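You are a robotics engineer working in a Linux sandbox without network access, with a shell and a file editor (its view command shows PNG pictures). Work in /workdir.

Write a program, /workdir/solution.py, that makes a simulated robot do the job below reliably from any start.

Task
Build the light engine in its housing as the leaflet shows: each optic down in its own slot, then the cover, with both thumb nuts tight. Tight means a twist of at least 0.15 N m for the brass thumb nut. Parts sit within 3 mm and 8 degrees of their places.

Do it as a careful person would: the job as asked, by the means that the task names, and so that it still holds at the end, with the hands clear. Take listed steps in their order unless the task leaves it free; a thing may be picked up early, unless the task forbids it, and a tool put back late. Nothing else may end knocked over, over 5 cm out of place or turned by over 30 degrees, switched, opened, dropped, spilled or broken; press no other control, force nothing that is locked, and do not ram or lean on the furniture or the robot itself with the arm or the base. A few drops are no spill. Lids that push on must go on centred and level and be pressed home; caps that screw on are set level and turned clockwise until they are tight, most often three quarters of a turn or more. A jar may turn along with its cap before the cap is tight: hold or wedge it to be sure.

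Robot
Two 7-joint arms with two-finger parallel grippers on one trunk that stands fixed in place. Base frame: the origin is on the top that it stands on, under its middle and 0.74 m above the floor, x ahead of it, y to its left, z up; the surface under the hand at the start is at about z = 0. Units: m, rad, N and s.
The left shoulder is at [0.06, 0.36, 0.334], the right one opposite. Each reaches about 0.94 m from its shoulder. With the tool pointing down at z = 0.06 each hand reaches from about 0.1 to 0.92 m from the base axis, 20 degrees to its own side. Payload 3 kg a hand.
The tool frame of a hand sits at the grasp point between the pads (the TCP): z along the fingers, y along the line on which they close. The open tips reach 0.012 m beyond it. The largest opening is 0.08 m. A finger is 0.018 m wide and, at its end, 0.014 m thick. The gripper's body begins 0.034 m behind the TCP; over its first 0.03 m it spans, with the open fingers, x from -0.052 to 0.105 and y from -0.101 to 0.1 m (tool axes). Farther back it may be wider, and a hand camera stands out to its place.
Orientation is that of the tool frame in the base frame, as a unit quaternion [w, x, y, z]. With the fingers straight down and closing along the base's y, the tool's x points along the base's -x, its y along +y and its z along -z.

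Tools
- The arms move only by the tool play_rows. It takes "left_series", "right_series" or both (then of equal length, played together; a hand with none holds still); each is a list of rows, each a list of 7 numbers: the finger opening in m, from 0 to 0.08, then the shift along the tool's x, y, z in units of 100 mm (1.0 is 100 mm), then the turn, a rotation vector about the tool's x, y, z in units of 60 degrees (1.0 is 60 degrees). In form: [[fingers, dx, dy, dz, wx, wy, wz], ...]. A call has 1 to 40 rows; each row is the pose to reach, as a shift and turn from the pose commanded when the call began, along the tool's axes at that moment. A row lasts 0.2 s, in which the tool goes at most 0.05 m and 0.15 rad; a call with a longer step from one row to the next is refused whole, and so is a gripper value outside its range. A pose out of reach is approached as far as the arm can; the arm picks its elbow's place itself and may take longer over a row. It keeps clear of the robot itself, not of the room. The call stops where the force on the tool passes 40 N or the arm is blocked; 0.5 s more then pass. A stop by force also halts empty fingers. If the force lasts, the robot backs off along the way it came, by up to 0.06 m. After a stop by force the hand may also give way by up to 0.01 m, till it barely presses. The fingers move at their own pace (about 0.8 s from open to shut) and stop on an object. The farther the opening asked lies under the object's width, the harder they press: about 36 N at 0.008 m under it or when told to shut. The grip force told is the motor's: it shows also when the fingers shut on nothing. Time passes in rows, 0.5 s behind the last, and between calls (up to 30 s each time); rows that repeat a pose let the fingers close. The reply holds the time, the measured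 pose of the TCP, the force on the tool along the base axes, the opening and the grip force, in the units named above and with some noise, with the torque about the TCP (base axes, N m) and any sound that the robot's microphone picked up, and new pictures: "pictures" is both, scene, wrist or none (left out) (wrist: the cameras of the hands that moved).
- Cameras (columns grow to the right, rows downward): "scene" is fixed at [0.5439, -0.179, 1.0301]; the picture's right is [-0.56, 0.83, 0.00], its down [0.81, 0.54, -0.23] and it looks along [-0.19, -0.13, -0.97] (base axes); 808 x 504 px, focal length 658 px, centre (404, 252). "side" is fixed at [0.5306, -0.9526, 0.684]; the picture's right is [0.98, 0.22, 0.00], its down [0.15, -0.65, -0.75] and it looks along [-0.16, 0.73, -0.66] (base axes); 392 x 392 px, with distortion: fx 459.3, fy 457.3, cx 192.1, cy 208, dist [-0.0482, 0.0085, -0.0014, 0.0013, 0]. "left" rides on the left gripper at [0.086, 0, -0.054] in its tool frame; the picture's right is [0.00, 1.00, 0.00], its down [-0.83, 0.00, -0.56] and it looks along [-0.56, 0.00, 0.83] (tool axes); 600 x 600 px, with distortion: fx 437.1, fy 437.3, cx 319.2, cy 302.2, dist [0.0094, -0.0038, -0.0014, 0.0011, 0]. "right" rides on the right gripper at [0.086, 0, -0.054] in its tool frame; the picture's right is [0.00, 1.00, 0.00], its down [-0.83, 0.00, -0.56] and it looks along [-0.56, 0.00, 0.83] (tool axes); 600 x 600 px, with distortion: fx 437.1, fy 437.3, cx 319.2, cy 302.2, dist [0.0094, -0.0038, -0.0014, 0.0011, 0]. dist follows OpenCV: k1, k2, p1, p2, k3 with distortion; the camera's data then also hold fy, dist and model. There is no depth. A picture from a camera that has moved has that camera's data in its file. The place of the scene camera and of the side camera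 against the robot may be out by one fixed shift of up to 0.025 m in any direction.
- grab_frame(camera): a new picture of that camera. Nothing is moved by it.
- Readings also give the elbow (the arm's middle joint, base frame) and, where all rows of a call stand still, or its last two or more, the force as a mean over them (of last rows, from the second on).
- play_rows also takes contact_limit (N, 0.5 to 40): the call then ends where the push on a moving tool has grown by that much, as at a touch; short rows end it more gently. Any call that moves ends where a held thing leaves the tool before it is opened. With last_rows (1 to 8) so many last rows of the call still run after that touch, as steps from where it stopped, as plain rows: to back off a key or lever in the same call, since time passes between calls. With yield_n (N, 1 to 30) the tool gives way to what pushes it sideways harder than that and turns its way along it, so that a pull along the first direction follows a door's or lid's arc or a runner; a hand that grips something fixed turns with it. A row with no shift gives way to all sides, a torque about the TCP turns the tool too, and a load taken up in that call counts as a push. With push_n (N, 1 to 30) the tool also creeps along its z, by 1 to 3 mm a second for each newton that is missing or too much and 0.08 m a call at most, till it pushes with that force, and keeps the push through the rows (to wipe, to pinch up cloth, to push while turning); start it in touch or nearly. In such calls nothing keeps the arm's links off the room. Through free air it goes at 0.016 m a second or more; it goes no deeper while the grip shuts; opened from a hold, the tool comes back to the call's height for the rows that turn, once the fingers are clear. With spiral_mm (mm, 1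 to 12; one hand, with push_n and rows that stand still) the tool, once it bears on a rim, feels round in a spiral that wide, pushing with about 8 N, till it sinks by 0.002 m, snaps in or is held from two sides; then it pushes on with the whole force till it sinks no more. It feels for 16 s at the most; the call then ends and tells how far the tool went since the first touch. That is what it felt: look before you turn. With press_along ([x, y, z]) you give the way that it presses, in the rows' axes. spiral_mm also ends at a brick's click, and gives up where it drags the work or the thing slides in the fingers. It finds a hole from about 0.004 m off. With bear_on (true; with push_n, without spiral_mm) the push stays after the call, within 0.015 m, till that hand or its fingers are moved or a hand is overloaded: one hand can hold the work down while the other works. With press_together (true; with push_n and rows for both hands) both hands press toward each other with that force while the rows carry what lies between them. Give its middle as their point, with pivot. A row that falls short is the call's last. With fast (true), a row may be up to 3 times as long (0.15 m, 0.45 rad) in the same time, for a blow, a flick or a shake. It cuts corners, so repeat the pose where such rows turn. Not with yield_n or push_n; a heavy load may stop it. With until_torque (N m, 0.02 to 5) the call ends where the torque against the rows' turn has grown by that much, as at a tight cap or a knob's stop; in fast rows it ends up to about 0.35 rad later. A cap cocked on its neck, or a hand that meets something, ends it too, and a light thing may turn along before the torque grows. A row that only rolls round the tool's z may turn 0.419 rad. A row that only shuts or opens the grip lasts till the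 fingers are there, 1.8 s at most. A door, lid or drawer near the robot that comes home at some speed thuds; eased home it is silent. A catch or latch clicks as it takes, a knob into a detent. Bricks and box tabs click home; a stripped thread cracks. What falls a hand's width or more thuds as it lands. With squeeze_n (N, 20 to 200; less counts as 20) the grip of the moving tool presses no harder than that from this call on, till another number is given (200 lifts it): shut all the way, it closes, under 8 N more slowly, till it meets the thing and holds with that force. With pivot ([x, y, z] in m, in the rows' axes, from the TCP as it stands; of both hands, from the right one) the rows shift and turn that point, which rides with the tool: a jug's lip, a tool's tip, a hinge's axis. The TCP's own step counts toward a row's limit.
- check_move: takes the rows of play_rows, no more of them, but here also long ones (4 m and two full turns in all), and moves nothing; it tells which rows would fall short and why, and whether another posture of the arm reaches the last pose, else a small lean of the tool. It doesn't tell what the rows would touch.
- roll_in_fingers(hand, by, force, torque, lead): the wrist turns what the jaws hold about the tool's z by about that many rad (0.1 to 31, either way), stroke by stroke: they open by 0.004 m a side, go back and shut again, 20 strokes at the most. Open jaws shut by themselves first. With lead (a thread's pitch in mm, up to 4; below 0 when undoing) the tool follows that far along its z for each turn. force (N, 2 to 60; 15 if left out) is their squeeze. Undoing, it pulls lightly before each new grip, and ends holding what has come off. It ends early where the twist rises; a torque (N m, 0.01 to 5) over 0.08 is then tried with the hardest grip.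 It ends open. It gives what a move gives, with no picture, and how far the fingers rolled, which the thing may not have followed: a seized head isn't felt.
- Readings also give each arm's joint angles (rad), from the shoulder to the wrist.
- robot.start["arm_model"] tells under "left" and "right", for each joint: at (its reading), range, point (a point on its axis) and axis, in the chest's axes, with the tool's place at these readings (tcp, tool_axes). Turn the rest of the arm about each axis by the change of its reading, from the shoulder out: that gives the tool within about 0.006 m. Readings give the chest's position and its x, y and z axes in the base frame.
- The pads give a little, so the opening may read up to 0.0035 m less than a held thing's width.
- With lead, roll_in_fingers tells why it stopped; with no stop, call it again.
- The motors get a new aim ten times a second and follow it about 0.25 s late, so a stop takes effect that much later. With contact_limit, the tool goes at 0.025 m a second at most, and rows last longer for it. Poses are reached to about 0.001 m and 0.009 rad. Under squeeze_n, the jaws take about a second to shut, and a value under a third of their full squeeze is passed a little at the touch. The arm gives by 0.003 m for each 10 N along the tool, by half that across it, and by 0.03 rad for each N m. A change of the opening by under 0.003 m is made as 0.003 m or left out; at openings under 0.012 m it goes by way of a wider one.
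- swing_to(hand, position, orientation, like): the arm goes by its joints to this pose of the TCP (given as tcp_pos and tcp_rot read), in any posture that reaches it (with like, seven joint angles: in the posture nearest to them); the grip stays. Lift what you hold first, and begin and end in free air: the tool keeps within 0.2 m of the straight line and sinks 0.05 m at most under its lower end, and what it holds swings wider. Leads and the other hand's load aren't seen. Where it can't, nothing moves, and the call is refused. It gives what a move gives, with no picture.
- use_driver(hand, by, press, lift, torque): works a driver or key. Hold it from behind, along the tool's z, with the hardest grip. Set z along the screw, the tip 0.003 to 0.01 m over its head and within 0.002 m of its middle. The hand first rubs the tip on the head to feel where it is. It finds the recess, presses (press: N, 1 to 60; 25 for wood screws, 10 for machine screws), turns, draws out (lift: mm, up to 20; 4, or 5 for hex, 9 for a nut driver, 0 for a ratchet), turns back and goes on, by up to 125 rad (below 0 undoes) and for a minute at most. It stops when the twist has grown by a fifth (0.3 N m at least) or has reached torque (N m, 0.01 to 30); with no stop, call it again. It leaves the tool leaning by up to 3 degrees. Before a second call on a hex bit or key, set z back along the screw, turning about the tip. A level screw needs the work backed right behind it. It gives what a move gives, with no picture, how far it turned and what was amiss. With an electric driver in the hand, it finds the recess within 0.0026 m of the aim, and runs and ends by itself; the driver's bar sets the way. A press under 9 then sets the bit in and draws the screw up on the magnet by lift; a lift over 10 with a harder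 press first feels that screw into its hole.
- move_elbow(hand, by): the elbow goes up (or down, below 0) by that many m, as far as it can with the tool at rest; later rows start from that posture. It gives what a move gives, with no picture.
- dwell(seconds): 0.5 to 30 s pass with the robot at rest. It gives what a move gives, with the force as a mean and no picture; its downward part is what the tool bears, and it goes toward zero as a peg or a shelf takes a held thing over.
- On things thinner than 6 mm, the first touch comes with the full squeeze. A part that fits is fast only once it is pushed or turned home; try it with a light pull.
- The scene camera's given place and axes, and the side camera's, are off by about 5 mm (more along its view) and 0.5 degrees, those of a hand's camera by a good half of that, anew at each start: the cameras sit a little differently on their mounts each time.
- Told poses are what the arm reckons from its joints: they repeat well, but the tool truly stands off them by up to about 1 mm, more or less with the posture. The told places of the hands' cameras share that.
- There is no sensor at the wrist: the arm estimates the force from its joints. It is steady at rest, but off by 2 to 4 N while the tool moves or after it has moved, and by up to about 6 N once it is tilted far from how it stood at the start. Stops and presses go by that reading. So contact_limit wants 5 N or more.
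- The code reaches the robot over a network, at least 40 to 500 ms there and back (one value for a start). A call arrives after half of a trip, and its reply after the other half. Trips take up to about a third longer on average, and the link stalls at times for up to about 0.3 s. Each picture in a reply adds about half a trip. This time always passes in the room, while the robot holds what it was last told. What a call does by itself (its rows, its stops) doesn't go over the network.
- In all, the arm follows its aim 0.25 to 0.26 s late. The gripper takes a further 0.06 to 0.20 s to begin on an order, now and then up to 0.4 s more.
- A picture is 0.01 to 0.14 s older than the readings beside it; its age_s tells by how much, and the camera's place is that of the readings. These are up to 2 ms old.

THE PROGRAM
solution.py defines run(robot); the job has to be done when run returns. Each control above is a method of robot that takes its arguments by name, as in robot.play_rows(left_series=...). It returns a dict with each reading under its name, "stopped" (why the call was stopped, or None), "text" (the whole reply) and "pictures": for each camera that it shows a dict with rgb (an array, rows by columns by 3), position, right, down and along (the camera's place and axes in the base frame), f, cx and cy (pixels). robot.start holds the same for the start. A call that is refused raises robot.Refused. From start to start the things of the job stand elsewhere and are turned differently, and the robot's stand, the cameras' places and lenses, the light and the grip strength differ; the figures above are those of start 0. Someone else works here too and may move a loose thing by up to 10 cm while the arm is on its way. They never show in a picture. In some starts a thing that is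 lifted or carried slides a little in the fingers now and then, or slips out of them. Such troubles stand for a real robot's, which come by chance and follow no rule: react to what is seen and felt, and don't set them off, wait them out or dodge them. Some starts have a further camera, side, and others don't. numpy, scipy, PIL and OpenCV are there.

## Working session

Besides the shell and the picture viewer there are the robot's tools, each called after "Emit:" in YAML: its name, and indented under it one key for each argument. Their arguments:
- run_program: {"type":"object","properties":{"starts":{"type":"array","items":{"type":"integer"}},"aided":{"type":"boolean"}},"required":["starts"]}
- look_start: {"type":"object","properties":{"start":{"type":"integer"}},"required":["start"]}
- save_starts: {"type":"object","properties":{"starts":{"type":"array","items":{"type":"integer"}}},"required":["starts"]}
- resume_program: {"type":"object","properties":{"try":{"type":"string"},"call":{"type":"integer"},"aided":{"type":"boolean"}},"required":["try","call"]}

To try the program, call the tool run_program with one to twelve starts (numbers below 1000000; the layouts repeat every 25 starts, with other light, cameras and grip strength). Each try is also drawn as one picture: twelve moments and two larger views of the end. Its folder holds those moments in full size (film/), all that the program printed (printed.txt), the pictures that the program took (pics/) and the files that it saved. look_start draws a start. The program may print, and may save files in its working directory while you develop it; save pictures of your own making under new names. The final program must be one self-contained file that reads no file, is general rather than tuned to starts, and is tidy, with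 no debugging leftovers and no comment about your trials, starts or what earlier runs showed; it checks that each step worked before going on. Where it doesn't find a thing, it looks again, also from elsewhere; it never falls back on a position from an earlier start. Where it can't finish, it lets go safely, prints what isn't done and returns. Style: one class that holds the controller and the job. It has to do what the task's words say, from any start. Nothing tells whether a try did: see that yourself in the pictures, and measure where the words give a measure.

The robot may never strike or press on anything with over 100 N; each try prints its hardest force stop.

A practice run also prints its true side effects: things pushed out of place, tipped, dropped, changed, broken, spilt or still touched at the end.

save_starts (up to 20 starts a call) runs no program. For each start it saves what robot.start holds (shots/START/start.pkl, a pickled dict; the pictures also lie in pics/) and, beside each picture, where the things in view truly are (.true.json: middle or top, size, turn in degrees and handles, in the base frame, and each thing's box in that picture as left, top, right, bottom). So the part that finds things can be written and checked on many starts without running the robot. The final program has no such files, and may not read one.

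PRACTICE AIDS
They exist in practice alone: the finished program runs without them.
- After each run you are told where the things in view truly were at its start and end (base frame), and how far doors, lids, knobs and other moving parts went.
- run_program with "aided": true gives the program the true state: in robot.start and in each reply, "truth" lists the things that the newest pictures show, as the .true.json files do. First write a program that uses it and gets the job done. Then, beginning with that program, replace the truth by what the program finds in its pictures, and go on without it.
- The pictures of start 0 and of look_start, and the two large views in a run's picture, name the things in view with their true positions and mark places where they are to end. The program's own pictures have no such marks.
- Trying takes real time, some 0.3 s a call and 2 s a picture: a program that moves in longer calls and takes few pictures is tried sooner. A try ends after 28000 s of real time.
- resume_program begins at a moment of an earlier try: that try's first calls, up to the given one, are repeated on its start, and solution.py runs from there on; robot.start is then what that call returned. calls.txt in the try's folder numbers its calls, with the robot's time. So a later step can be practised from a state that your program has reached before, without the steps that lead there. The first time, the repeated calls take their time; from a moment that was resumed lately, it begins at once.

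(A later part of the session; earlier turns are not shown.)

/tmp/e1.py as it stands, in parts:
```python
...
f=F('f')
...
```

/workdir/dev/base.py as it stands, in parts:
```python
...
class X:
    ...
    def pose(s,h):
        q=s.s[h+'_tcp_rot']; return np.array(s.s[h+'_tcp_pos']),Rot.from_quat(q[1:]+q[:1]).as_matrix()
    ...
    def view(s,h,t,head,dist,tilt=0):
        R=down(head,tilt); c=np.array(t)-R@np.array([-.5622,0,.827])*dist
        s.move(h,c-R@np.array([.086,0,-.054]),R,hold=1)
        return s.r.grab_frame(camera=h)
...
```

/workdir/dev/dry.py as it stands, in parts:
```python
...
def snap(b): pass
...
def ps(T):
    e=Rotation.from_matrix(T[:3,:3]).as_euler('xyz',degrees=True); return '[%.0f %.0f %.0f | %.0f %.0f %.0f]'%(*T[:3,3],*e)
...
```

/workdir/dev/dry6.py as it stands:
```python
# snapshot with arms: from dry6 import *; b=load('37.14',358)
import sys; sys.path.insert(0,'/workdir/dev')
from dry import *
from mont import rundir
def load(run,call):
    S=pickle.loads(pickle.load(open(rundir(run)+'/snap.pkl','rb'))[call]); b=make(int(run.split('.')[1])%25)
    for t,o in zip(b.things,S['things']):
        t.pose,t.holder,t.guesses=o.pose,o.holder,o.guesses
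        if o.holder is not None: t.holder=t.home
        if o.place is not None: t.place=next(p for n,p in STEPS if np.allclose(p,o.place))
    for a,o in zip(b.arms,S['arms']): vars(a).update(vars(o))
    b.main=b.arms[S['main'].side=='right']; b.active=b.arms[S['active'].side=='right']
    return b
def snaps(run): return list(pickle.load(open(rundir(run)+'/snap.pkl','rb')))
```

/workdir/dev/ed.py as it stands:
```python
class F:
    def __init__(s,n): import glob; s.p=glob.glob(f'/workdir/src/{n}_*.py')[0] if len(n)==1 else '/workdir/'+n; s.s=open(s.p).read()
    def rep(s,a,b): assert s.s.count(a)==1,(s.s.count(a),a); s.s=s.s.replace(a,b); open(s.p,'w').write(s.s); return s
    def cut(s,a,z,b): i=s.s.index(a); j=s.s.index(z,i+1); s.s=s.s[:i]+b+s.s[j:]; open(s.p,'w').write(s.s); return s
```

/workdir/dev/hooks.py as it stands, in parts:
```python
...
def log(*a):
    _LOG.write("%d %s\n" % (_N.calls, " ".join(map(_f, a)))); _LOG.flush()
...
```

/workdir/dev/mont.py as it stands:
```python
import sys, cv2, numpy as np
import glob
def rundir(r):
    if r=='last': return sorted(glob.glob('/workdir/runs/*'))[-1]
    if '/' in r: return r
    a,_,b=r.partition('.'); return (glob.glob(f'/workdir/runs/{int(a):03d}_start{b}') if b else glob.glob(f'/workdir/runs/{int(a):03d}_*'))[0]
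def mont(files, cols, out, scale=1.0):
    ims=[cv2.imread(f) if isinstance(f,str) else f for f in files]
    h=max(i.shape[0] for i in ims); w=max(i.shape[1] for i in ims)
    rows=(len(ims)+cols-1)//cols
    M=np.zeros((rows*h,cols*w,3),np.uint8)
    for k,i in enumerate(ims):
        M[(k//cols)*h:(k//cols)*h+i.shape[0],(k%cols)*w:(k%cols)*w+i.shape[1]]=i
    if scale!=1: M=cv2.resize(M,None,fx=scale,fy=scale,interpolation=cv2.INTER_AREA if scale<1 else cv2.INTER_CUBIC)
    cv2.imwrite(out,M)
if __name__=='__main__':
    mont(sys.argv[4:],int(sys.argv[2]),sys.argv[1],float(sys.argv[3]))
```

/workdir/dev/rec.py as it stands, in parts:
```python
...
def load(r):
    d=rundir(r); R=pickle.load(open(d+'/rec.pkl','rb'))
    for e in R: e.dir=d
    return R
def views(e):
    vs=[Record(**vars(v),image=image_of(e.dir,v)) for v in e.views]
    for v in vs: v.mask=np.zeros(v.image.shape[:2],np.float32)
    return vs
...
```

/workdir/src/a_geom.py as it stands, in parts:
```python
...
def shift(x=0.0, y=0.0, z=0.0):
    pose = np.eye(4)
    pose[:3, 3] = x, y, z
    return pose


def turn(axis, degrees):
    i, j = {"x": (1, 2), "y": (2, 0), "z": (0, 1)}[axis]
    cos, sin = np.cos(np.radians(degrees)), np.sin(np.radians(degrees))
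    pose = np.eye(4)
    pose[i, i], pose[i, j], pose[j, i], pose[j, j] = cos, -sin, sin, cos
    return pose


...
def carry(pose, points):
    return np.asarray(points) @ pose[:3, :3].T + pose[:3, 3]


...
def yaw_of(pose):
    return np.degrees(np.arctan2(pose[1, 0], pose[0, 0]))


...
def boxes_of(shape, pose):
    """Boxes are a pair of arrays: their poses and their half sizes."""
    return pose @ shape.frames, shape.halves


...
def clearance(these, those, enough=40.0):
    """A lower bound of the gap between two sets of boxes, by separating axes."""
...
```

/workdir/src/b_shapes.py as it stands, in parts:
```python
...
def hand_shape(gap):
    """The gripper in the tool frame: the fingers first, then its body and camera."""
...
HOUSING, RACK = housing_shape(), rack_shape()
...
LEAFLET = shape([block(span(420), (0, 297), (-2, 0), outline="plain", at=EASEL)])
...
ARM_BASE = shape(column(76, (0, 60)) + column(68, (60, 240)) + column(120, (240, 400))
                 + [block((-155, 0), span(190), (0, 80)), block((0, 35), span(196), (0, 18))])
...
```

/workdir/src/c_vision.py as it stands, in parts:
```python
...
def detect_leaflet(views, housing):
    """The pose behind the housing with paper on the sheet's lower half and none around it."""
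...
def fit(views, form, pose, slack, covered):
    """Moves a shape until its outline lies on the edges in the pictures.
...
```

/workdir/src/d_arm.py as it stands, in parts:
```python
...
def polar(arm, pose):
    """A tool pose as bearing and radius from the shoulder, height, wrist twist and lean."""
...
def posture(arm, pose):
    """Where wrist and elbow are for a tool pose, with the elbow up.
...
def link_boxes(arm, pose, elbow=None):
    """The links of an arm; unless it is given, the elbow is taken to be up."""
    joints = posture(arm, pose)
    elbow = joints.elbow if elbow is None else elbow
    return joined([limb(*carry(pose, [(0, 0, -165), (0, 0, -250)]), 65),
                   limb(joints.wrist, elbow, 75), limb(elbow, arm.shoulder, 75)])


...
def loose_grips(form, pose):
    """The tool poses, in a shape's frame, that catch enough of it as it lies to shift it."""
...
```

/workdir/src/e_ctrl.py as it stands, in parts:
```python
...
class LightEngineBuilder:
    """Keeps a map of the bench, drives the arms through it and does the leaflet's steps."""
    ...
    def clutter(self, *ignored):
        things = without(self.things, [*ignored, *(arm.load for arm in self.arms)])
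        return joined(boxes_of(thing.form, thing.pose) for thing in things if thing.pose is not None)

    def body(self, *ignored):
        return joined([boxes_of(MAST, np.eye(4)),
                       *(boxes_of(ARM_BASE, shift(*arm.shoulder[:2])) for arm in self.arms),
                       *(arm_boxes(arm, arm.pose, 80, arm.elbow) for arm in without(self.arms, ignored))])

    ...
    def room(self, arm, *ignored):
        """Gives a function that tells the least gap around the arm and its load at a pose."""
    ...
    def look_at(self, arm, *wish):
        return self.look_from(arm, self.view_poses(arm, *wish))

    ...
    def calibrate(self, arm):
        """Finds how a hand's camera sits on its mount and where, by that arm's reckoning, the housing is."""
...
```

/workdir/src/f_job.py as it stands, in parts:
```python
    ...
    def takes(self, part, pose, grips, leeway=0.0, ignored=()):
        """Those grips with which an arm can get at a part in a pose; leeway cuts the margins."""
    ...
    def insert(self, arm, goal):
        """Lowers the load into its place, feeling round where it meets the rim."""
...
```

```bash
cd /workdir && grep -E "^[0-9]+ (leaflet|MAP)" runs/057_start98/log.txt | cut -c1-150; for d in runs/*_start{23,48,73,98}; do echo $d $(grep -E "^[0-9]+ leaflet" $d/log.txt 2>/dev/null| tail -1| cut -c1-120); grep -E "^[0-9]+ option .* nut" $d/log.txt 2>/dev/null | head -3 | cut -c1-150; done; cat > /tmp/a.py <<'E'
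import sys; sys.path.insert(0,'/workdir/dev')
from dry6 import *
b=load('57.98',1193)
for a in b.arms: print(a.side,ps(a.pose),polar(a,a.pose).round(),a.joints,a.elbow,a.shoulder, posture(a,a.pose).wrist)
l,r=b.arms
print('hand-body',clearance(boxes_of(hand_shape(80),l.pose),b.body(l)),'links-body',clearance(link_boxes(l,l.pose,l.elbow),b.body(l)))
b=load('57.98',1295); nut=next(p for p in b.parts if p.place is None)
for yaw in (-120,180,-150):
    T=nut.pose@shift(z=16.5)@turn('z',yaw)@turn('x',180)
    print(yaw,[round(clearance((f[None],h[None]),boxes_of(LEAFLET,b.leaflet.pose)),1) for f,h in zip(*boxes_of(hand_shape(28),T))][8:], b.room(b.main,nut)(T,28))
E
python3 /tmp/a.py; python3 dev/rec.py 57.98 3 400 1299 1326 1353
```

```text
18 leaflet 2 0.93 323 [-15.68 226.37 -7.72 | 0.00 0.00 7.54]
59 MAP housing [368.56 -284.48 -0.07 | 0.10 -0.06 -44.99]
59 MAP leaflet [520.78 -115.36 -7.72 | 0.00 0.00 -37.55]
59 MAP rack [529.53 -405.92 0.00 | 0.00 0.00 -48.16]
59 MAP cover [148.41 -119.12 0.00 | 0.00 0.00 52.31]
59 MAP objective [423.32 -133.40 0.00 | 0.00 0.00 28.74]
59 MAP prism [195.68 -223.54 0.00 | 0.00 0.00 36.99]
59 MAP nut [265.59 65.34 0.00 | 0.00 0.00 -16.87]
59 MAP nut [194.06 -304.02 0.00 | 0.00 0.00 16.87]
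runs/035_start23 19 leaflet 2 0.94 323 [-13.36 225.25 -14.13 | 0.00 0.00 7.74]
626 option left nut 7.51 [0.00 0.00 16.50 | 180.00 0.00 60.00] 22 [-55, 361, 16, -31, 0, 0] [-65, 494, 70, -25, 0, 0]
667 option left nut 33.59 [0.00 0.00 22.25 | 180.00 28.00 30.00] 22.00 [-79, 678, 22, -10, -23, -16] [-79, 486, 22, -86, -21, 19]
704 option left nut 23.55 [0.00 0.00 16.50 | 180.00 0.00 -0.00] 22 [-79, 486, 17, 114, 0, 0] [-58, 780, 71, 148, 0, 0]
runs/*_start48
runs/046_start73 18 leaflet 2 0.98 325 [-15.50 223.10 -3.55 | 0.00 0.00 7.38]
682 option right nut 11.18 [0.00 0.00 16.50 | -180.00 0.00 -150.00] 22 [64, 471, 16, -68, 0, 0] [53, 342, 71, 37, 0, 0]
725 option left nut 30.13 [2.17 1.25 21.50 | 180.00 15.00 30.00] 23.00 [-79, 677, 22, -32, -15, -3] [-53, 379, 22, -52, -15, 2]
769 option right nut 18.16 [0.00 0.00 16.50 | 180.00 0.00 60.00] 22 [62, 470, 17, -55, 0, 0] [8, 422, 71, -8, 0, 0]
runs/057_start98 18 leaflet 2 0.93 323 [-15.68 226.37 -7.72 | 0.00 0.00 7.54]
1112 option right nut 11.18 [0.00 0.00 16.50 | -180.00 0.00 -120.00] 22 [64, 473, 16, -66, 0, 0] [53, 343, 71, 37, 0, 0]
1189 option left nut 30.10 [2.50 -0.00 21.50 | 180.00 15.00 0.00] 23.00 [-78, 677, 22, -40, -15, -1] [-53, 378, 22, -52, -15, 2]
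1206 option left nut 40.46 [4.83 1.29 20.75 | 180.00 15.00 15.00] 23.00 [-78, 675, 21, -25, -14, -5] [-53, 380, 21, -67, -14, 6]
left [231 -277 90 | -178 14 24] [-75. 659.  90. -36. -14.  -0.] [0.899, 0.712, 0.407, 1.768, -0.028, 0.723, -1.489] [198.9 133.  523.9] [ 60.  359.8 334. ] [ 240.3 -184.1  294.7]
right [290 -759 560 | -180 -0 120] [-60. 461. 560. -45.  -0.   0.] [-0.892, -0.272, -0.127, 1.777, -0.037, 1.639, 0.028] [  48.  -361.9  660. ] [  60.  -360.2  334. ] [ 246.8 -683.3  767. ]
hand-body 40.0 links-body -157.85974513973895Traceback (most recent call last):
  File "/tmp/a.py", line 7, in <module>
    b=load('57.98',1295); nut=next(p for p in b.parts if p.place is None)
  File "/workdir/dev/dry6.py", line 6, in load
    S=pickle.loads(pickle.load(open(rundir(run)+'/snap.pkl','rb'))[call]); b=make(int(run.split('.')[1])%25)
                   ~~~~~~~~~~~~~~~~~~~~~~~~~~~~~~~~~~~~~~~~~~~~~~~^^^^^^
KeyError: 1295
```

```bash
cd /workdir && grep -hE "^[0-9]+ leaflet" runs/0{43,46,50,54,57}_*/log.txt | sed -E 's/[][|]//g' | awk '{print $3,$4,$8}' | sort -k3 -n | awk '{printf "%s/%s/%s  ", $1,$2,$3}'; echo; cat > /tmp/a.py <<'E'
import sys; sys.path.insert(0,'/workdir/dev')
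from dry6 import *
b=load('57.98',1193)
l,r=b.arms; base=boxes_of(ARM_BASE,shift(*r.shoulder[:2]))
def c(T): f,h=link_boxes(l,T); return [round(clearance((f[i:i+1],h[i:i+1]),base)) for i in range(2)]
print('stopped',c(l.pose))
nut=next(p for p in b.parts if p.place is None)
for t in sorted(b.takes(nut,nut.pose,loose_grips(nut.form,nut.pose)),key=lambda t:t.cost)[:150:5]: print(t.arm.side,round(t.cost),polar(l,t.tool).round(),c(t.tool),c(t.tool@shift(z=-45)))
E
python3 /tmp/a.py; python3 dev/rec.py 57.98 3 400 18 1299 1326
```

```text
2/0.92/-10.92  2/0.95/-10.65  2/0.95/-10.05  2/0.89/-9.04  2/0.84/-8.95  2/0.89/-8.32  2/0.65/-7.87  2/0.93/-7.72  2/0.91/-7.16  2/0.80/-7.00  2/0.92/-6.68  2/0.90/-6.25  2/0.87/-6.06  3/0.58/-5.53  2/0.92/-5.46  2/0.88/-5.29  2/0.90/-4.47  2/0.85/-4.45  2/0.86/-4.33  2/0.83/-4.31  2/0.80/-4.24  2/0.63/-3.82  2/0.87/-3.73  2/0.98/-3.55  2/0.86/-3.25  2/0.84/-2.62  2/0.87/-2.19  2/0.75/-1.81  2/0.71/-0.83  2/0.84/-0.69  2/0.73/-0.66  2/0.79/-0.14  2/0.90/0.03  2/0.57/0.13  2/0.94/0.16  2/0.85/1.05  1/0.31/1.55  2/0.35/1.68  2/0.85/1.73  2/0.86/1.73  2/0.91/1.97  2/0.85/2.21  2/0.87/2.22  2/0.83/2.23  2/0.61/2.37  2/0.83/2.53  2/0.83/2.79  2/0.71/3.19  2/0.81/3.20  2/0.61/3.75  2/0.81/4.12  2/0.75/4.16  2/0.49/4.27  2/0.80/4.68  2/0.75/5.45  2/0.87/5.78  2/0.90/6.03  2/0.64/6.18  2/0.87/6.29  2/0.87/6.86  2/0.88/8.03  2/0.74/8.96  
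stopped [26, 24]
left 14 [-79. 677.  22. -70.  -0.   0.] [-55, -47] [-55, -47]
left 14 [-79. 677.  22. -25.  -0.   0.] [-55, -47] [-55, -47]
left 16 [-79. 677.  22. -55.  -0.   0.] [-55, -47] [-55, -47]
left 18 [-79. 679.  22.   6.  -0.   0.] [-56, -49] [-56, -49]
left 20 [-79. 677.  24. -40.  -0.   0.] [-55, -48] [-55, -47]
left 21 [-79. 677.  22. -25. -14.  -5.] [6, -11] [6, -1]
left 21 [-78. 676.  24. -25.  -0.   0.] [-54, -45] [-54, -44]
left 21 [-78. 675.  24.   5.  -0.   0.] [-55, -45] [-55, -44]
left 22 [-79. 677.  24. -10.  -0.   0.] [-55, -48] [-55, -47]
left 22 [-78. 677.  21. -40. -15.  -1.] [11, -12] [11, 0]
left 23 [-79. 677.  24. -54.  -0.   0.] [-58, -49] [-58, -48]
left 25 [-78. 675.  22.   5. -10. -12.] [-10, -2] [-10, 0]
left 27 [-79. 676.  24. -54.  -0.   0.] [-60, -51] [-60, -50]
left 27 [-79. 677.  24. -40. -15.  -1.] [5, -16] [5, -4]
left 28 [-78. 675.  23. -25. -14.  -5.] [11, -8] [11, 4]
left 29 [-78. 679.  21. 110. -14.   6.] [-8, -15] [-8, -5]
left 29 [-78. 675.  22. -25. -14.  -5.] [13, -5] [13, 6]
left 30 [-79. 677.  22. -10. -23. -16.] [40, 19] [40, 30]
left 31 [-78. 676.  21. -10. -23. -16.] [40, 21] [40, 32]
left 31 [-78. 677.  19. 140. -28.  -2.] [40, 25] [40, 40]
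left 32 [-79. 679.  25.   6. -10. -12.] [-15, -8] [-15, -5]
left 33 [-78. 675.  20. 155. -26. -10.] [40, 23] [40, 34]
left 34 [-78. 675.  16.   5. -18. -22.] [37, 17] [37, 24]
left 35 [-78. 679.  16.  95. -22.  18.] [22, 9] [22, 23]
left 35 [-79. 677.  22. 170. -23. -16.] [40, 19] [40, 30]
left 36 [-78. 677.  16. 140. -28.  -3.] [40, 19] [40, 40]
left 37 [-78. 674.  22. 170. -23. -16.] [40, 23] [40, 35]
left 38 [-78. 678.  20. 125. -42.   7.] [40, 40] [40, 40]
left 38 [-78. 676.  22. 155. -40. -15.] [40, 40] [40, 40]
left 39 [-78. 675.  21. 155. -26. -10.] [40, 24] [40, 37]
```

View /workdir/view/m1.png

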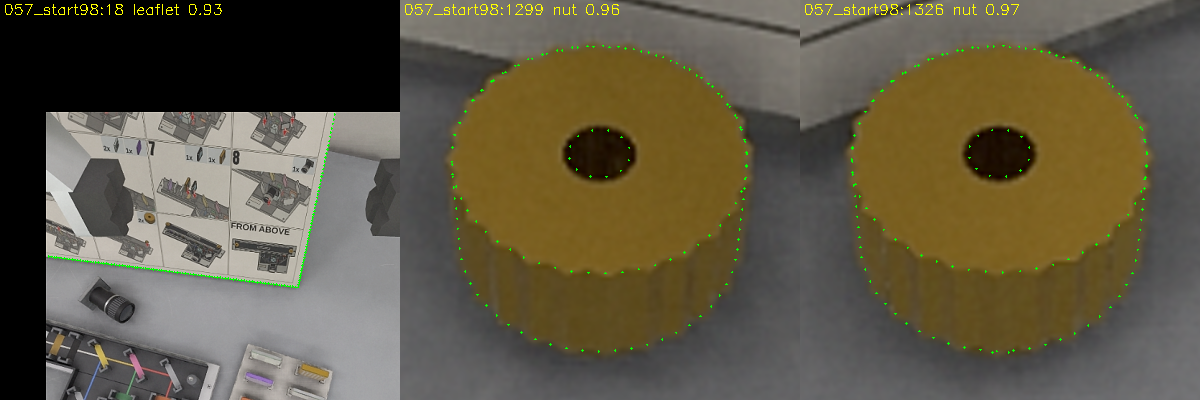

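```bash
cd /workdir && cat dev/rec.py; for r in 043 046 050 054 057; do echo $r $(ls runs/${r}_*/pics 2>/dev/null | wc -l); done; grep -E "^[0-9]+ cal " runs/057_start98/log.txt | tail -1
```

```text
import sys; sys.path.insert(0,'/workdir/dev')
from off import *
from mont import rundir
_idx={}
def image_of(d,v):
    if d not in _idx: _idx[d]=[(f,np.array(json.load(open(f))['position'])*1e3) for f in sorted(glob.glob(d+'/pics/*.json'),key=lambda f:int(f.split('/')[-1].split('_')[0]))]
    c=[f for f,p in _idx[d] if norm(p-v.told[:3,3])<.01 and '/000_' not in f]
    if len(c)>1 and hasattr(v,'sum'): c=[f for f in c if int(cv2.imread(f[:-5]+'.png').sum())==v.sum] or c
    return cv2.imread(c[0][:-5]+'.png')[...,::-1].astype(np.float32)
def load(r):
    d=rundir(r); R=pickle.load(open(d+'/rec.pkl','rb'))
    for e in R: e.dir=d
    return R
def views(e):
    vs=[Record(**vars(v),image=image_of(e.dir,v)) for v in e.views]
    for v in vs: v.mask=np.zeros(v.image.shape[:2],np.float32)
    return vs
def form(e): return KINDS[e.name].shape if e.name in KINDS else {'housing':HOUSING,'leaflet':LEAFLET}.get(e.name,e.form)
def crop(e,pose=None,size=400,f=None):
    v=views(e)[-1]; f=f or form(e); pose=e.out if pose is None else pose
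    px=project(v,carry(pose,f.points)).clip(0,v.image.shape[1::-1]); c=(px.min(0)+px.max(0))/2; h=max(np.ptp(px,axis=0).max()*.65,30); z=size/2/h
    M=np.array([[z,0,size/2-z*c[0]],[0,z,size/2-z*c[1]]]); im=cv2.warpAffine((255*(v.image[...,::-1]/255)**.8).clip(0,255).astype(np.uint8),M,(size,size),flags=cv2.INTER_CUBIC)
    for p in outline_samples(v,f,pose,joined([e.covered,v.robot])).pixels: cv2.circle(im,tuple(np.round((M[:,:2]@p+M[:,2])*4).astype(int).tolist()),3,(0,255,0),-1,8,2)
    im=im[::-1,::-1].copy(); cv2.putText(im,f"{e.dir.split('/')[-1]}:{e.call} {e.name} {getattr(e,'support',0):.2f}",(3,14),0,.5,(0,255,255),1); return im
if __name__=='__main__':
    # rec.py run cols size call[:name] ...
    R=load(sys.argv[1]); ims=[]
    for a in sys.argv[4:]:
        c,_,n=a.partition(':'); es=[e for e in R if e.op=='fit' and e.call==int(c) and (n in e.name if n else e.name not in('housing','rack'))]
        ims.append(crop(es[-1],size=int(sys.argv[3])))
    mont(ims,int(sys.argv[2]),'/workdir/view/m1.png')
043 3173
046 3397
050 3421
054 3443
057 3687
480 cal 0.98 361 [0.05 2.03 3.36 -0.09 0.23 -0.19 1.07 0.68 0.57 0.04 0.02 0.06] 0.42
```

```bash
cd /workdir && cat > dev/leaf.py <<'E'
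import sys,re; sys.path.insert(0,'/workdir/dev')
from rec import *
rows=[]
for d in sorted(glob.glob('/workdir/runs/04[36]_*')+glob.glob('/workdir/runs/05[047]_*')):
    r=int(d.split('/')[-1][:3]); s=int(d.split('start')[1]); R=load(f'{r}.{s}')
    e=[e for e in R if e.name=='leaflet'][-1]; sn=pickle.load(open(d+'/snap.pkl','rb')); S=pickle.loads(sn[min(sn)]); err=S['main'].error; H=S['housing'].pose
    vs=views(e)
    for v in vs: v.frame=v.told@err
    out=[]
    for zs in (3,0):
        g=e.pose
        f=fit(vs,LEAFLET,g,(5,5,zs,0,0,1.5),e.covered); P=inv(H)@f.pose; out.append('%.2f %6.1f %6.1f %5.1f %5.1f'%(f.support,*P[:3,3],yaw_of(P)))
    P=inv(H)@e.out
    rows.append((s%25,s,'%.2f %6.1f %6.1f %5.1f %5.1f'%(e.support,*P[:3,3],yaw_of(P)),*out))
for r in sorted(rows): print(*r,sep=' | ')
E
python3 dev/leaf.py
```

```text
0 | 50 | 0.80   -3.4  232.0  -2.5   4.6 | 0.88   -7.3  228.9   0.6   4.9 | 0.90   -7.3  228.4   1.7   4.9
0 | 75 | 0.90   -8.8  225.2   5.8   4.8 | 0.85   -7.4  228.5  -0.0   4.9 | 0.83   -7.2  228.6  -0.3   4.9
0 | 100 | 0.63   -0.4  236.8  -3.5   5.0 | 0.87   -5.0  230.9  -7.6   4.8 | 0.83   -6.0  227.6   0.3   4.8
1 | 76 | 0.83 -192.9  216.3   2.6 -17.3 | 0.89 -192.0  213.6   3.2 -17.2 | 0.82 -192.6  215.0  -0.2 -17.3
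1 | 101 | 0.86 -190.1  214.3   3.0 -17.3 | 0.87 -191.3  213.5   2.9 -17.3 | 0.81 -191.5  214.1   1.3 -17.3
1 | 126 | 0.83 -192.8  208.9   2.6 -17.1 | 0.85 -193.4  214.0  -1.3 -17.2 | 0.87 -193.2  213.5   0.1 -17.2
2 | 52 | 0.91   -3.8  215.8  -7.4  -2.7 | 0.85   -6.2  210.3   0.1  -2.2 | 0.84   -6.2  210.4  -0.3  -2.2
2 | 77 | 0.92   -2.7  214.8  -5.5  -2.2 | 0.87   -6.6  209.4   2.3  -2.1 | 0.83   -6.4  210.3  -0.0  -2.1
2 | 102 | 0.92   -4.9  216.1 -11.3  -1.9 | 0.88   -6.9  209.8   2.3  -2.1 | 0.84   -6.7  210.7  -0.4  -2.1
3 | 53 | 0.65  -22.4  182.0  -8.4   2.3 | 0.83  -28.2  175.8   2.9   2.2 | 0.80  -28.1  176.7  -0.5   2.2
3 | 78 | 0.87  -25.4  181.7  -5.8   2.3 | 0.86  -28.4  175.2   5.2   2.2 | 0.84  -28.4  176.5   0.3   2.2
4 | 54 | 0.81 -120.2  237.2   3.9 -12.2 | 0.82 -119.1  239.4   3.9 -12.2 | 0.73 -121.0  241.3  -0.3 -12.2
4 | 79 | 0.49 -108.5  246.0   4.1  -8.0 | 0.76 -112.4  239.9  -0.5 -12.2 | 0.47 -106.8  241.5  -0.2  -7.0
5 | 55 | 0.88   20.0  214.9  -5.7  -3.6 | 0.88   21.5  205.6   2.6  -3.4 | 0.78   21.7  206.6  -0.5  -3.4
5 | 80 | 0.81   24.1  207.2   4.0  -3.6 | 0.85   21.8  205.8   2.0  -3.4 | 0.83   21.8  206.2   0.8  -3.4
5 | 105 | 0.83   21.6  205.9   2.3  -3.4 | 0.84   21.6  205.9   2.2  -3.4 | 0.81   21.8  206.7   0.1  -3.4
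6 | 56 | 0.87   21.7  219.9   7.4  -3.2 | 0.84   20.7  219.6   2.4  -3.0 | 0.81   20.8  220.2   0.5  -3.0
6 | 81 | 0.71   25.9  217.1   2.7  -2.8 | 0.87   20.2  217.3   4.6  -2.9 | 0.81   20.8  219.1  -0.5  -2.9
7 | 57 | 0.80   63.3  130.2  -7.4  -1.0 | 0.73   56.2  129.9  -3.2  -0.2 | 0.67   52.6  127.9  -0.4  -1.6
7 | 82 | 0.75   55.0  128.7  -1.3  -1.7 | 0.74   57.8  125.3   1.3  -1.6 | 0.73   57.5  125.4   0.5  -1.6
7 | 107 | 0.71   59.3  126.5  -1.0  -1.8 | 0.73   58.7  124.5   1.2  -1.6 | 0.69   57.6  124.8  -0.1  -1.6
8 | 58 | 0.85   35.3  217.8   1.3 -12.5 | 0.91   32.6  219.9   3.3 -12.2 | 0.86   33.2  221.2  -0.4 -12.2
8 | 83 | 0.74   33.7  221.8   8.2 -12.1 | 0.93   33.0  220.6   1.5 -12.2 | 0.90   33.4  221.3  -0.7 -12.2
9 | 59 | 0.79   54.8  215.8  -0.5  16.4 | 0.81   55.6  213.7   2.1  16.1 | 0.81   54.9  214.3  -0.4  16.2
9 | 84 | 0.86   57.1  218.2  -3.1  16.1 | 0.83   56.5  213.7   1.2  16.1 | 0.81   56.1  214.0   0.2  16.1
10 | 60 | 0.88   -4.8  207.4   8.0  -1.4 | 0.87   -2.8  209.2   3.5  -1.2 | 0.82   -2.4  210.4  -0.1  -1.2
10 | 85 | 0.57    0.9  208.4   0.2  -1.2 | 0.87   -2.4  209.3   1.8  -1.2 | 0.85   -2.3  209.9   0.1  -1.2
11 | 61 | 0.84  -26.1  209.2  -2.0  -0.9 | 0.59  -28.7  210.5   1.9  -0.5 | 0.58  -28.7  210.9   0.6  -0.5
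11 | 86 | 0.61  -27.1  210.1   2.9  -0.4 | 0.88  -29.5  209.0   3.4  -0.5 | 0.84  -29.4  210.0   0.5  -0.5
11 | 111 | 0.92  -26.6  215.3  -6.9  -0.6 | 0.90  -27.9  213.8 -12.1  -0.5 | 0.85  -28.3  210.0  -0.3  -0.5
12 | 62 | 0.80  -57.7  230.4   4.1  11.7 | 0.80  -57.6  230.2  -2.0  11.8 | 0.83  -57.7  229.6  -0.5  11.8
12 | 87 | 0.85  -54.9  232.3  -5.0  11.5 | 0.83  -58.1  232.4  -6.9  11.8 | 0.84  -58.1  229.9  -0.5  11.8
13 | 63 | 0.87  -29.9  230.0   5.7  -5.1 | 0.89  -30.8  228.3   5.0  -5.1 | 0.83  -30.7  230.1  -0.1  -5.1
13 | 88 | 0.90  -30.8  227.4  -0.6  -5.0 | 0.83  -29.6  232.8  -6.4  -5.0 | 0.84  -29.9  230.7  -0.6  -5.0
13 | 113 | 0.83  -26.6  236.7  -4.0  -5.0 | 0.86  -30.2  229.7   1.7  -5.0 | 0.85  -30.2  230.2   0.3  -5.0
14 | 64 | 0.85  -58.0  241.7   1.9  16.0 | 0.84  -58.0  241.4   0.4  16.1 | 0.82  -57.9  241.7  -0.3  16.1
14 | 89 | 0.95  -55.0  249.9  -9.2  16.0 | 0.79  -56.7  242.9  -6.2  16.0 | 0.72  -56.6  240.3   0.9  16.1
14 | 114 | 0.86  -54.2  245.6  -4.1  16.0 | 0.90  -58.3  239.7   3.7  16.0 | 0.84  -58.5  241.2   0.3  16.0
15 | 65 | 0.61  -44.1  226.2   3.5  -7.2 | 0.90  -49.2  223.9   1.1  -7.1 | 0.88  -49.1  224.4  -0.3  -7.1
15 | 90 | 0.64  -43.7  225.6   6.0  -7.2 | 0.90  -48.7  223.2   1.0  -7.0 | 0.89  -48.7  223.6  -0.2  -7.0
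16 | 66 | 0.58  -96.8  228.2  -5.1  -2.1 | 0.83 -100.9  226.9   2.5  -2.6 | 0.77 -100.1  227.5   0.4  -2.6
16 | 91 | 0.91 -101.1  228.0   1.7  -2.6 | 0.90 -102.2  226.9   2.6  -2.5 | 0.83 -102.5  228.0  -0.3  -2.5
17 | 67 | 0.87  -56.4  231.4  -2.4  -4.7 | 0.90  -56.4  229.7   1.3  -4.8 | 0.87  -56.4  230.2  -0.2  -4.8
17 | 92 | 0.75  -56.7  228.0   4.8  -4.1 | 0.89  -56.4  229.0   1.4  -4.7 | 0.86  -56.4  229.7  -0.6  -4.7
18 | 68 | 0.84   -7.9  194.0  -9.1  -9.4 | 0.82   -4.2  191.1  -2.2  -9.3 | 0.81   -4.4  190.6  -0.2  -9.3
18 | 93 | 0.90   -4.8  192.1  -6.0  -9.4 | 0.88   -5.2  188.9   5.2  -9.4 | 0.82   -4.8  190.2   0.2  -9.4
18 | 118 | 0.87   -4.6  190.0   6.7  -9.5 | 0.89   -5.1  189.2   5.0  -9.4 | 0.82   -4.8  190.4   0.4  -9.4
19 | 69 | 0.87  -47.0  215.3  -3.8   0.9 | 0.86  -49.3  210.6   1.0   1.2 | 0.84  -49.2  210.9  -0.0   1.2
19 | 94 | 0.89  -47.9  216.0  -8.9   1.2 | 0.86  -49.2  210.4  -0.8   1.2 | 0.86  -49.2  210.3  -0.5   1.2
20 | 70 | 0.84    3.9  227.7  -1.0   7.7 | 0.78    3.4  224.2  -1.8   7.7 | 0.80    3.4  223.6  -0.3   7.7
20 | 95 | 0.89   -2.5  229.1  -8.7   7.8 | 0.79    3.4  225.3  -3.9   7.7 | 0.82    2.7  223.6   0.3   7.7
20 | 120 | 0.95    5.1  231.2 -10.9   7.9 | 0.81    2.6  224.1  -0.6   7.7 | 0.81    2.6  223.9  -0.3   7.7
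21 | 71 | 0.90  -11.0  248.4  -4.5  -2.6 | 0.89  -16.9  237.9   1.1  -2.7 | 0.87  -16.8  238.3   0.0  -2.7
21 | 96 | 0.87  -16.2  236.0   2.3  -2.8 | 0.88  -16.8  237.2   2.5  -2.7 | 0.84  -16.7  238.2   0.0  -2.7
22 | 72 | 0.85  -38.5  230.2   1.0  -8.2 | 0.88  -41.2  229.1   1.1  -8.2 | 0.87  -41.2  229.4  -0.0  -8.2
22 | 97 | 0.73  -41.1  227.5  -1.2  -7.9 | 0.88  -40.2  229.5   0.6  -8.3 | 0.87  -40.2  229.9  -0.6  -8.3
23 | 73 | 0.98  -16.5  226.0  -3.7   7.1 | 0.82  -15.2  221.1  -0.0   7.5 | 0.81  -15.1  221.1  -0.1   7.5
23 | 98 | 0.93  -11.9  227.2  -8.1   7.4 | 0.83  -14.5  223.2  -4.6   7.5 | 0.82  -15.1  221.5  -0.3   7.5
24 | 74 | 0.75   78.4  189.4   4.4   1.3 | 0.83   73.1  194.5  -3.0   1.1 | 0.83   73.7  193.5   0.2   1.1
24 | 99 | 0.94   73.0  188.3  -0.0   1.2 | 0.89   74.6  193.4   0.4   1.1 | 0.88   74.3  193.6  -0.2   1.1
```

```bash
cd /workdir && python3 - <<'E'
import sys; sys.path.insert(0,'dev')
from ed import F
F('e').rep('''    def find_leaflet(self):
        views = []
        for twist in (0, -60, 60):
            for spot in carry(self.housing.pose, [(-170, 170, 0), (130, 170, 0)]):
                views += filter(None, [self.look_at(self.main, spot, 470, 17, twist)])
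            if views:
                guess = detect_leaflet(views, self.housing.pose)
                found = fit(views, LEAFLET, guess, (5, 5, 3, 0, 0, 1.5), self.clutter())
                log("leaflet", len(views), found.support, found.count, inv(self.housing.pose) @ found.pose)  #DEV
                if found.support > .4:
                    self.leaflet.pose = found.pose
                    return
        raise RuntimeError("the leaflet is not to be seen")
''','''    def fit_leaflet(self, views):
        """Enters the leaflet into the map if it shows; once the camera is calibrated, its height is sure."""
        views = [Record(**{**vars(view), "frame": view.told @ self.main.error}) for view in views]
        guess, slack = detect_leaflet(views, self.housing.pose), (5, 5, 3 * (not self.main.calibrated), 0, 0, 1.5)
        found = max((fit(views, LEAFLET, guess @ turn("z", yaw), slack, self.clutter(self.leaflet))
                     for yaw in (0, -3, 3)), key=lambda found: found.support)
        log("leaflet", len(views), found.support, found.count, inv(self.housing.pose) @ found.pose)  #DEV
        if found.support > .4:
            self.leaflet.pose = found.pose
        return found.support > .4

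    def find_leaflet(self):
        """Looks behind the housing until the leaflet shows; gives the views."""
        views = []
        for twist in (0, -60, 60):
            for spot in carry(self.housing.pose, [(-170, 170, 0), (130, 170, 0)]):
                views += filter(None, [self.look_at(self.main, spot, 470, 17, twist)])
            if views and self.fit_leaflet(views):
                return views
        raise RuntimeError("the leaflet is not to be seen")
''')
F('e').rep('''        guess, slack = detect_leaflet(views, self.housing.pose), (5, 5, 3 * (not self.main.calibrated), 0, 0, 1.5)
''','''        guess = detect_leaflet(views, self.housing.pose)
        slack = (5, 5, 0 if self.main.calibrated else 3, 0, 0, 1.5)
''')
F('f').rep('''        self.find_leaflet()
        self.calibrate(self.main)
        self.housing.pose = self.main.housing
''','''        views = self.find_leaflet()
        self.calibrate(self.main)
        self.housing.pose = self.main.housing
        self.fit_leaflet(views)
''')
E
cat > dev/leaf.py <<'E'
import sys,re; sys.path.insert(0,'/workdir/dev')
from rec import *
import off; off.log=lambda *a:LG.append(a)
rows={}; LG=[]
for d in sorted(glob.glob('/workdir/runs/04[36]_*')+glob.glob('/workdir/runs/05[047]_*')):
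    r=int(d.split('/')[-1][:3]); s=int(d.split('start')[1]); R=load(f'{r}.{s}')
    e=[e for e in R if e.name=='leaflet'][-1]; sn=pickle.load(open(d+'/snap.pkl','rb')); S=pickle.loads(sn[min(sn)]); H=S['housing'].pose
    b=Record(main=S['main'],housing=S['housing'],leaflet=Record(pose=np.eye(4)),clutter=lambda *a:boxes_of(HOUSING,H))
    LightEngineBuilder.fit_leaflet(b,views(e)); P=inv(H)@b.leaflet.pose
    rows.setdefault(s%25,[]).append('%.2f %6.1f %5.1f %4.1f %5.1f'%(LG[-1][2],*P[:2,3],b.leaflet.pose[2,3],yaw_of(P)))
for k in sorted(rows): print(k,*rows[k],sep=' | ')
E
head -12 dev/off.py; time python3 dev/leaf.py
```

```text
import json,glob,time,sys,pickle
for f in ('a_geom','b_shapes','c_vision','d_arm'): exec(compile(open(f'/workdir/src/{f}.py').read(),f,'exec'))
sys.path.insert(0,'/workdir/dev')
from mont import mont
np.set_printoptions(precision=2,suppress=True,linewidth=170)
MOUNT=shift(86,0,-54); MOUNT[:3,:3]=np.array([[0,1,0],[-.827,0,-.5622],[-.5622,0,.827]]).T
NONE=joined([])
def mk(png,delta=np.eye(4),gap=80,table=None):
    p=json.load(open(png[:-4]+'.json')); im=cv2.imread(png)[...,::-1].astype(np.float32)
    T=shift(*np.array(p['position'])*1e3); T[:3,:3]=Rotation.from_matrix(np.array([p['right'],p['down'],p['along']]).T).as_matrix()
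    v=Record(image=im,told=T,frame=T@delta,fx=p['f'],fy=p.get('fy',p['f']),cx=p['cx'],cy=p['cy'],dist=p.get('dist',[0]*5),robot=NONE)
    v.table=np.median(im.reshape(-1,3),0) if table is None else np.array(table,np.float32)Traceback (most recent call last):
  File "/workdir/dev/leaf.py", line 9, in <module>
    LightEngineBuilder.fit_leaflet(b,views(e)); P=inv(H)@b.leaflet.pose
    ^^^^^^^^^^^^^^^^^^
NameError: name 'LightEngineBuilder' is not defined

real	0m0.531s
user	0m0.620s
sys	0m0.070s
```

```bash
cd /workdir && sed -i 's/^import off; off.log=.*/log=lambda *a:LG.append(a); exec(open("\/workdir\/src\/e_ctrl.py").read())/' dev/leaf.py && time OMP_NUM_THREADS=1 python3 dev/leaf.py
```

```text
0 | 0.86   -7.3 229.1 -1.7   4.9 | 0.83   -7.3 228.5  0.3   4.9 | 0.83   -5.9 227.7 -0.3   4.8
1 | 0.84 -201.4 217.6  0.2 -17.3 | 0.80 -191.4 214.5 -1.2 -17.4 | 0.85 -193.4 213.6 -0.1 -17.1
2 | 0.85   -6.3 210.3  0.3  -2.2 | 0.83   -6.5 210.3  0.0  -2.1 | 0.85   -6.7 210.6  0.4  -2.1
3 | 0.80  -28.1 176.6  0.5   2.2 | 0.83  -28.3 176.6 -0.3   2.2
4 | 0.74 -120.6 241.1  0.3 -12.2 | 0.76 -121.6 241.8  0.2 -12.2
5 | 0.79   13.6 207.0  0.5  -3.4 | 0.81   21.9 206.4 -0.8  -3.4 | 0.81   21.8 206.7 -0.1  -3.4
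6 | 0.83   27.0 220.1 -0.5  -2.9 | 0.82   27.6 218.6  0.5  -2.9
7 | 0.74   63.4 127.5  0.4  -1.5 | 0.68   57.0 125.5 -0.5  -1.6 | 0.73   57.4 124.8  0.1  -1.6
8 | 0.87   33.1 221.1  0.4 -12.2 | 0.91   33.3 221.1  0.7 -12.2
9 | 0.83   63.2 216.6  0.4  16.1 | 0.83   56.1 214.0 -0.2  16.1
10 | 0.83   -2.5 210.4  0.1  -1.2 | 0.84   -2.2 210.0 -0.1  -1.2
11 | 0.58  -28.8 211.1 -0.6  -0.5 | 0.84  -29.5 210.2 -0.6  -0.5 | 0.85  -28.2 210.0  0.3  -0.5
12 | 0.83  -57.7 229.4  0.5  11.8 | 0.86  -58.1 229.8  0.5  11.8
13 | 0.84  -30.8 230.1  0.1  -5.1 | 0.84  -29.8 230.5  0.7  -5.0 | 0.85  -30.3 230.3 -0.3  -5.0
14 | 0.88  -52.1 243.3  0.3  16.1 | 0.80  -56.7 240.5 -0.9  16.0 | 0.85  -52.8 242.9 -0.3  16.0
15 | 0.88  -49.2 224.3  0.3  -7.1 | 0.89  -48.6 223.6  0.2  -7.0
16 | 0.65  -92.8 227.3 -0.4  -2.6 | 0.84 -102.6 227.9  0.3  -2.5
17 | 0.87  -56.4 230.1  0.2  -4.8 | 0.88  -56.4 229.5  0.6  -4.7
18 | 0.81   -4.4 190.6  0.2  -9.3 | 0.83   -4.9 190.3 -0.2  -9.4 | 0.81   -4.6 190.5 -0.4  -9.4
19 | 0.83  -49.1 210.9  0.0   1.2 | 0.87  -49.4 210.2  0.5   1.2
20 | 0.80    3.3 223.5  0.3   7.6 | 0.82    8.8 224.5 -0.3   7.7 | 0.81    2.6 223.8  0.3   7.7
21 | 0.87  -16.9 238.3 -0.0  -2.7 | 0.85  -16.8 238.2 -0.0  -2.7
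22 | 0.87  -41.3 229.5  0.0  -8.2 | 0.88  -40.3 229.7  0.6  -8.2
23 | 0.82  -15.1 221.1  0.1   7.5 | 0.82  -15.1 221.4  0.3   7.5
24 | 0.84   73.6 193.6 -0.2   1.1 | 0.88   74.4 193.6  0.2   1.1
real	0m36.294s
user	0m32.070s
sys	0m4.736s
```

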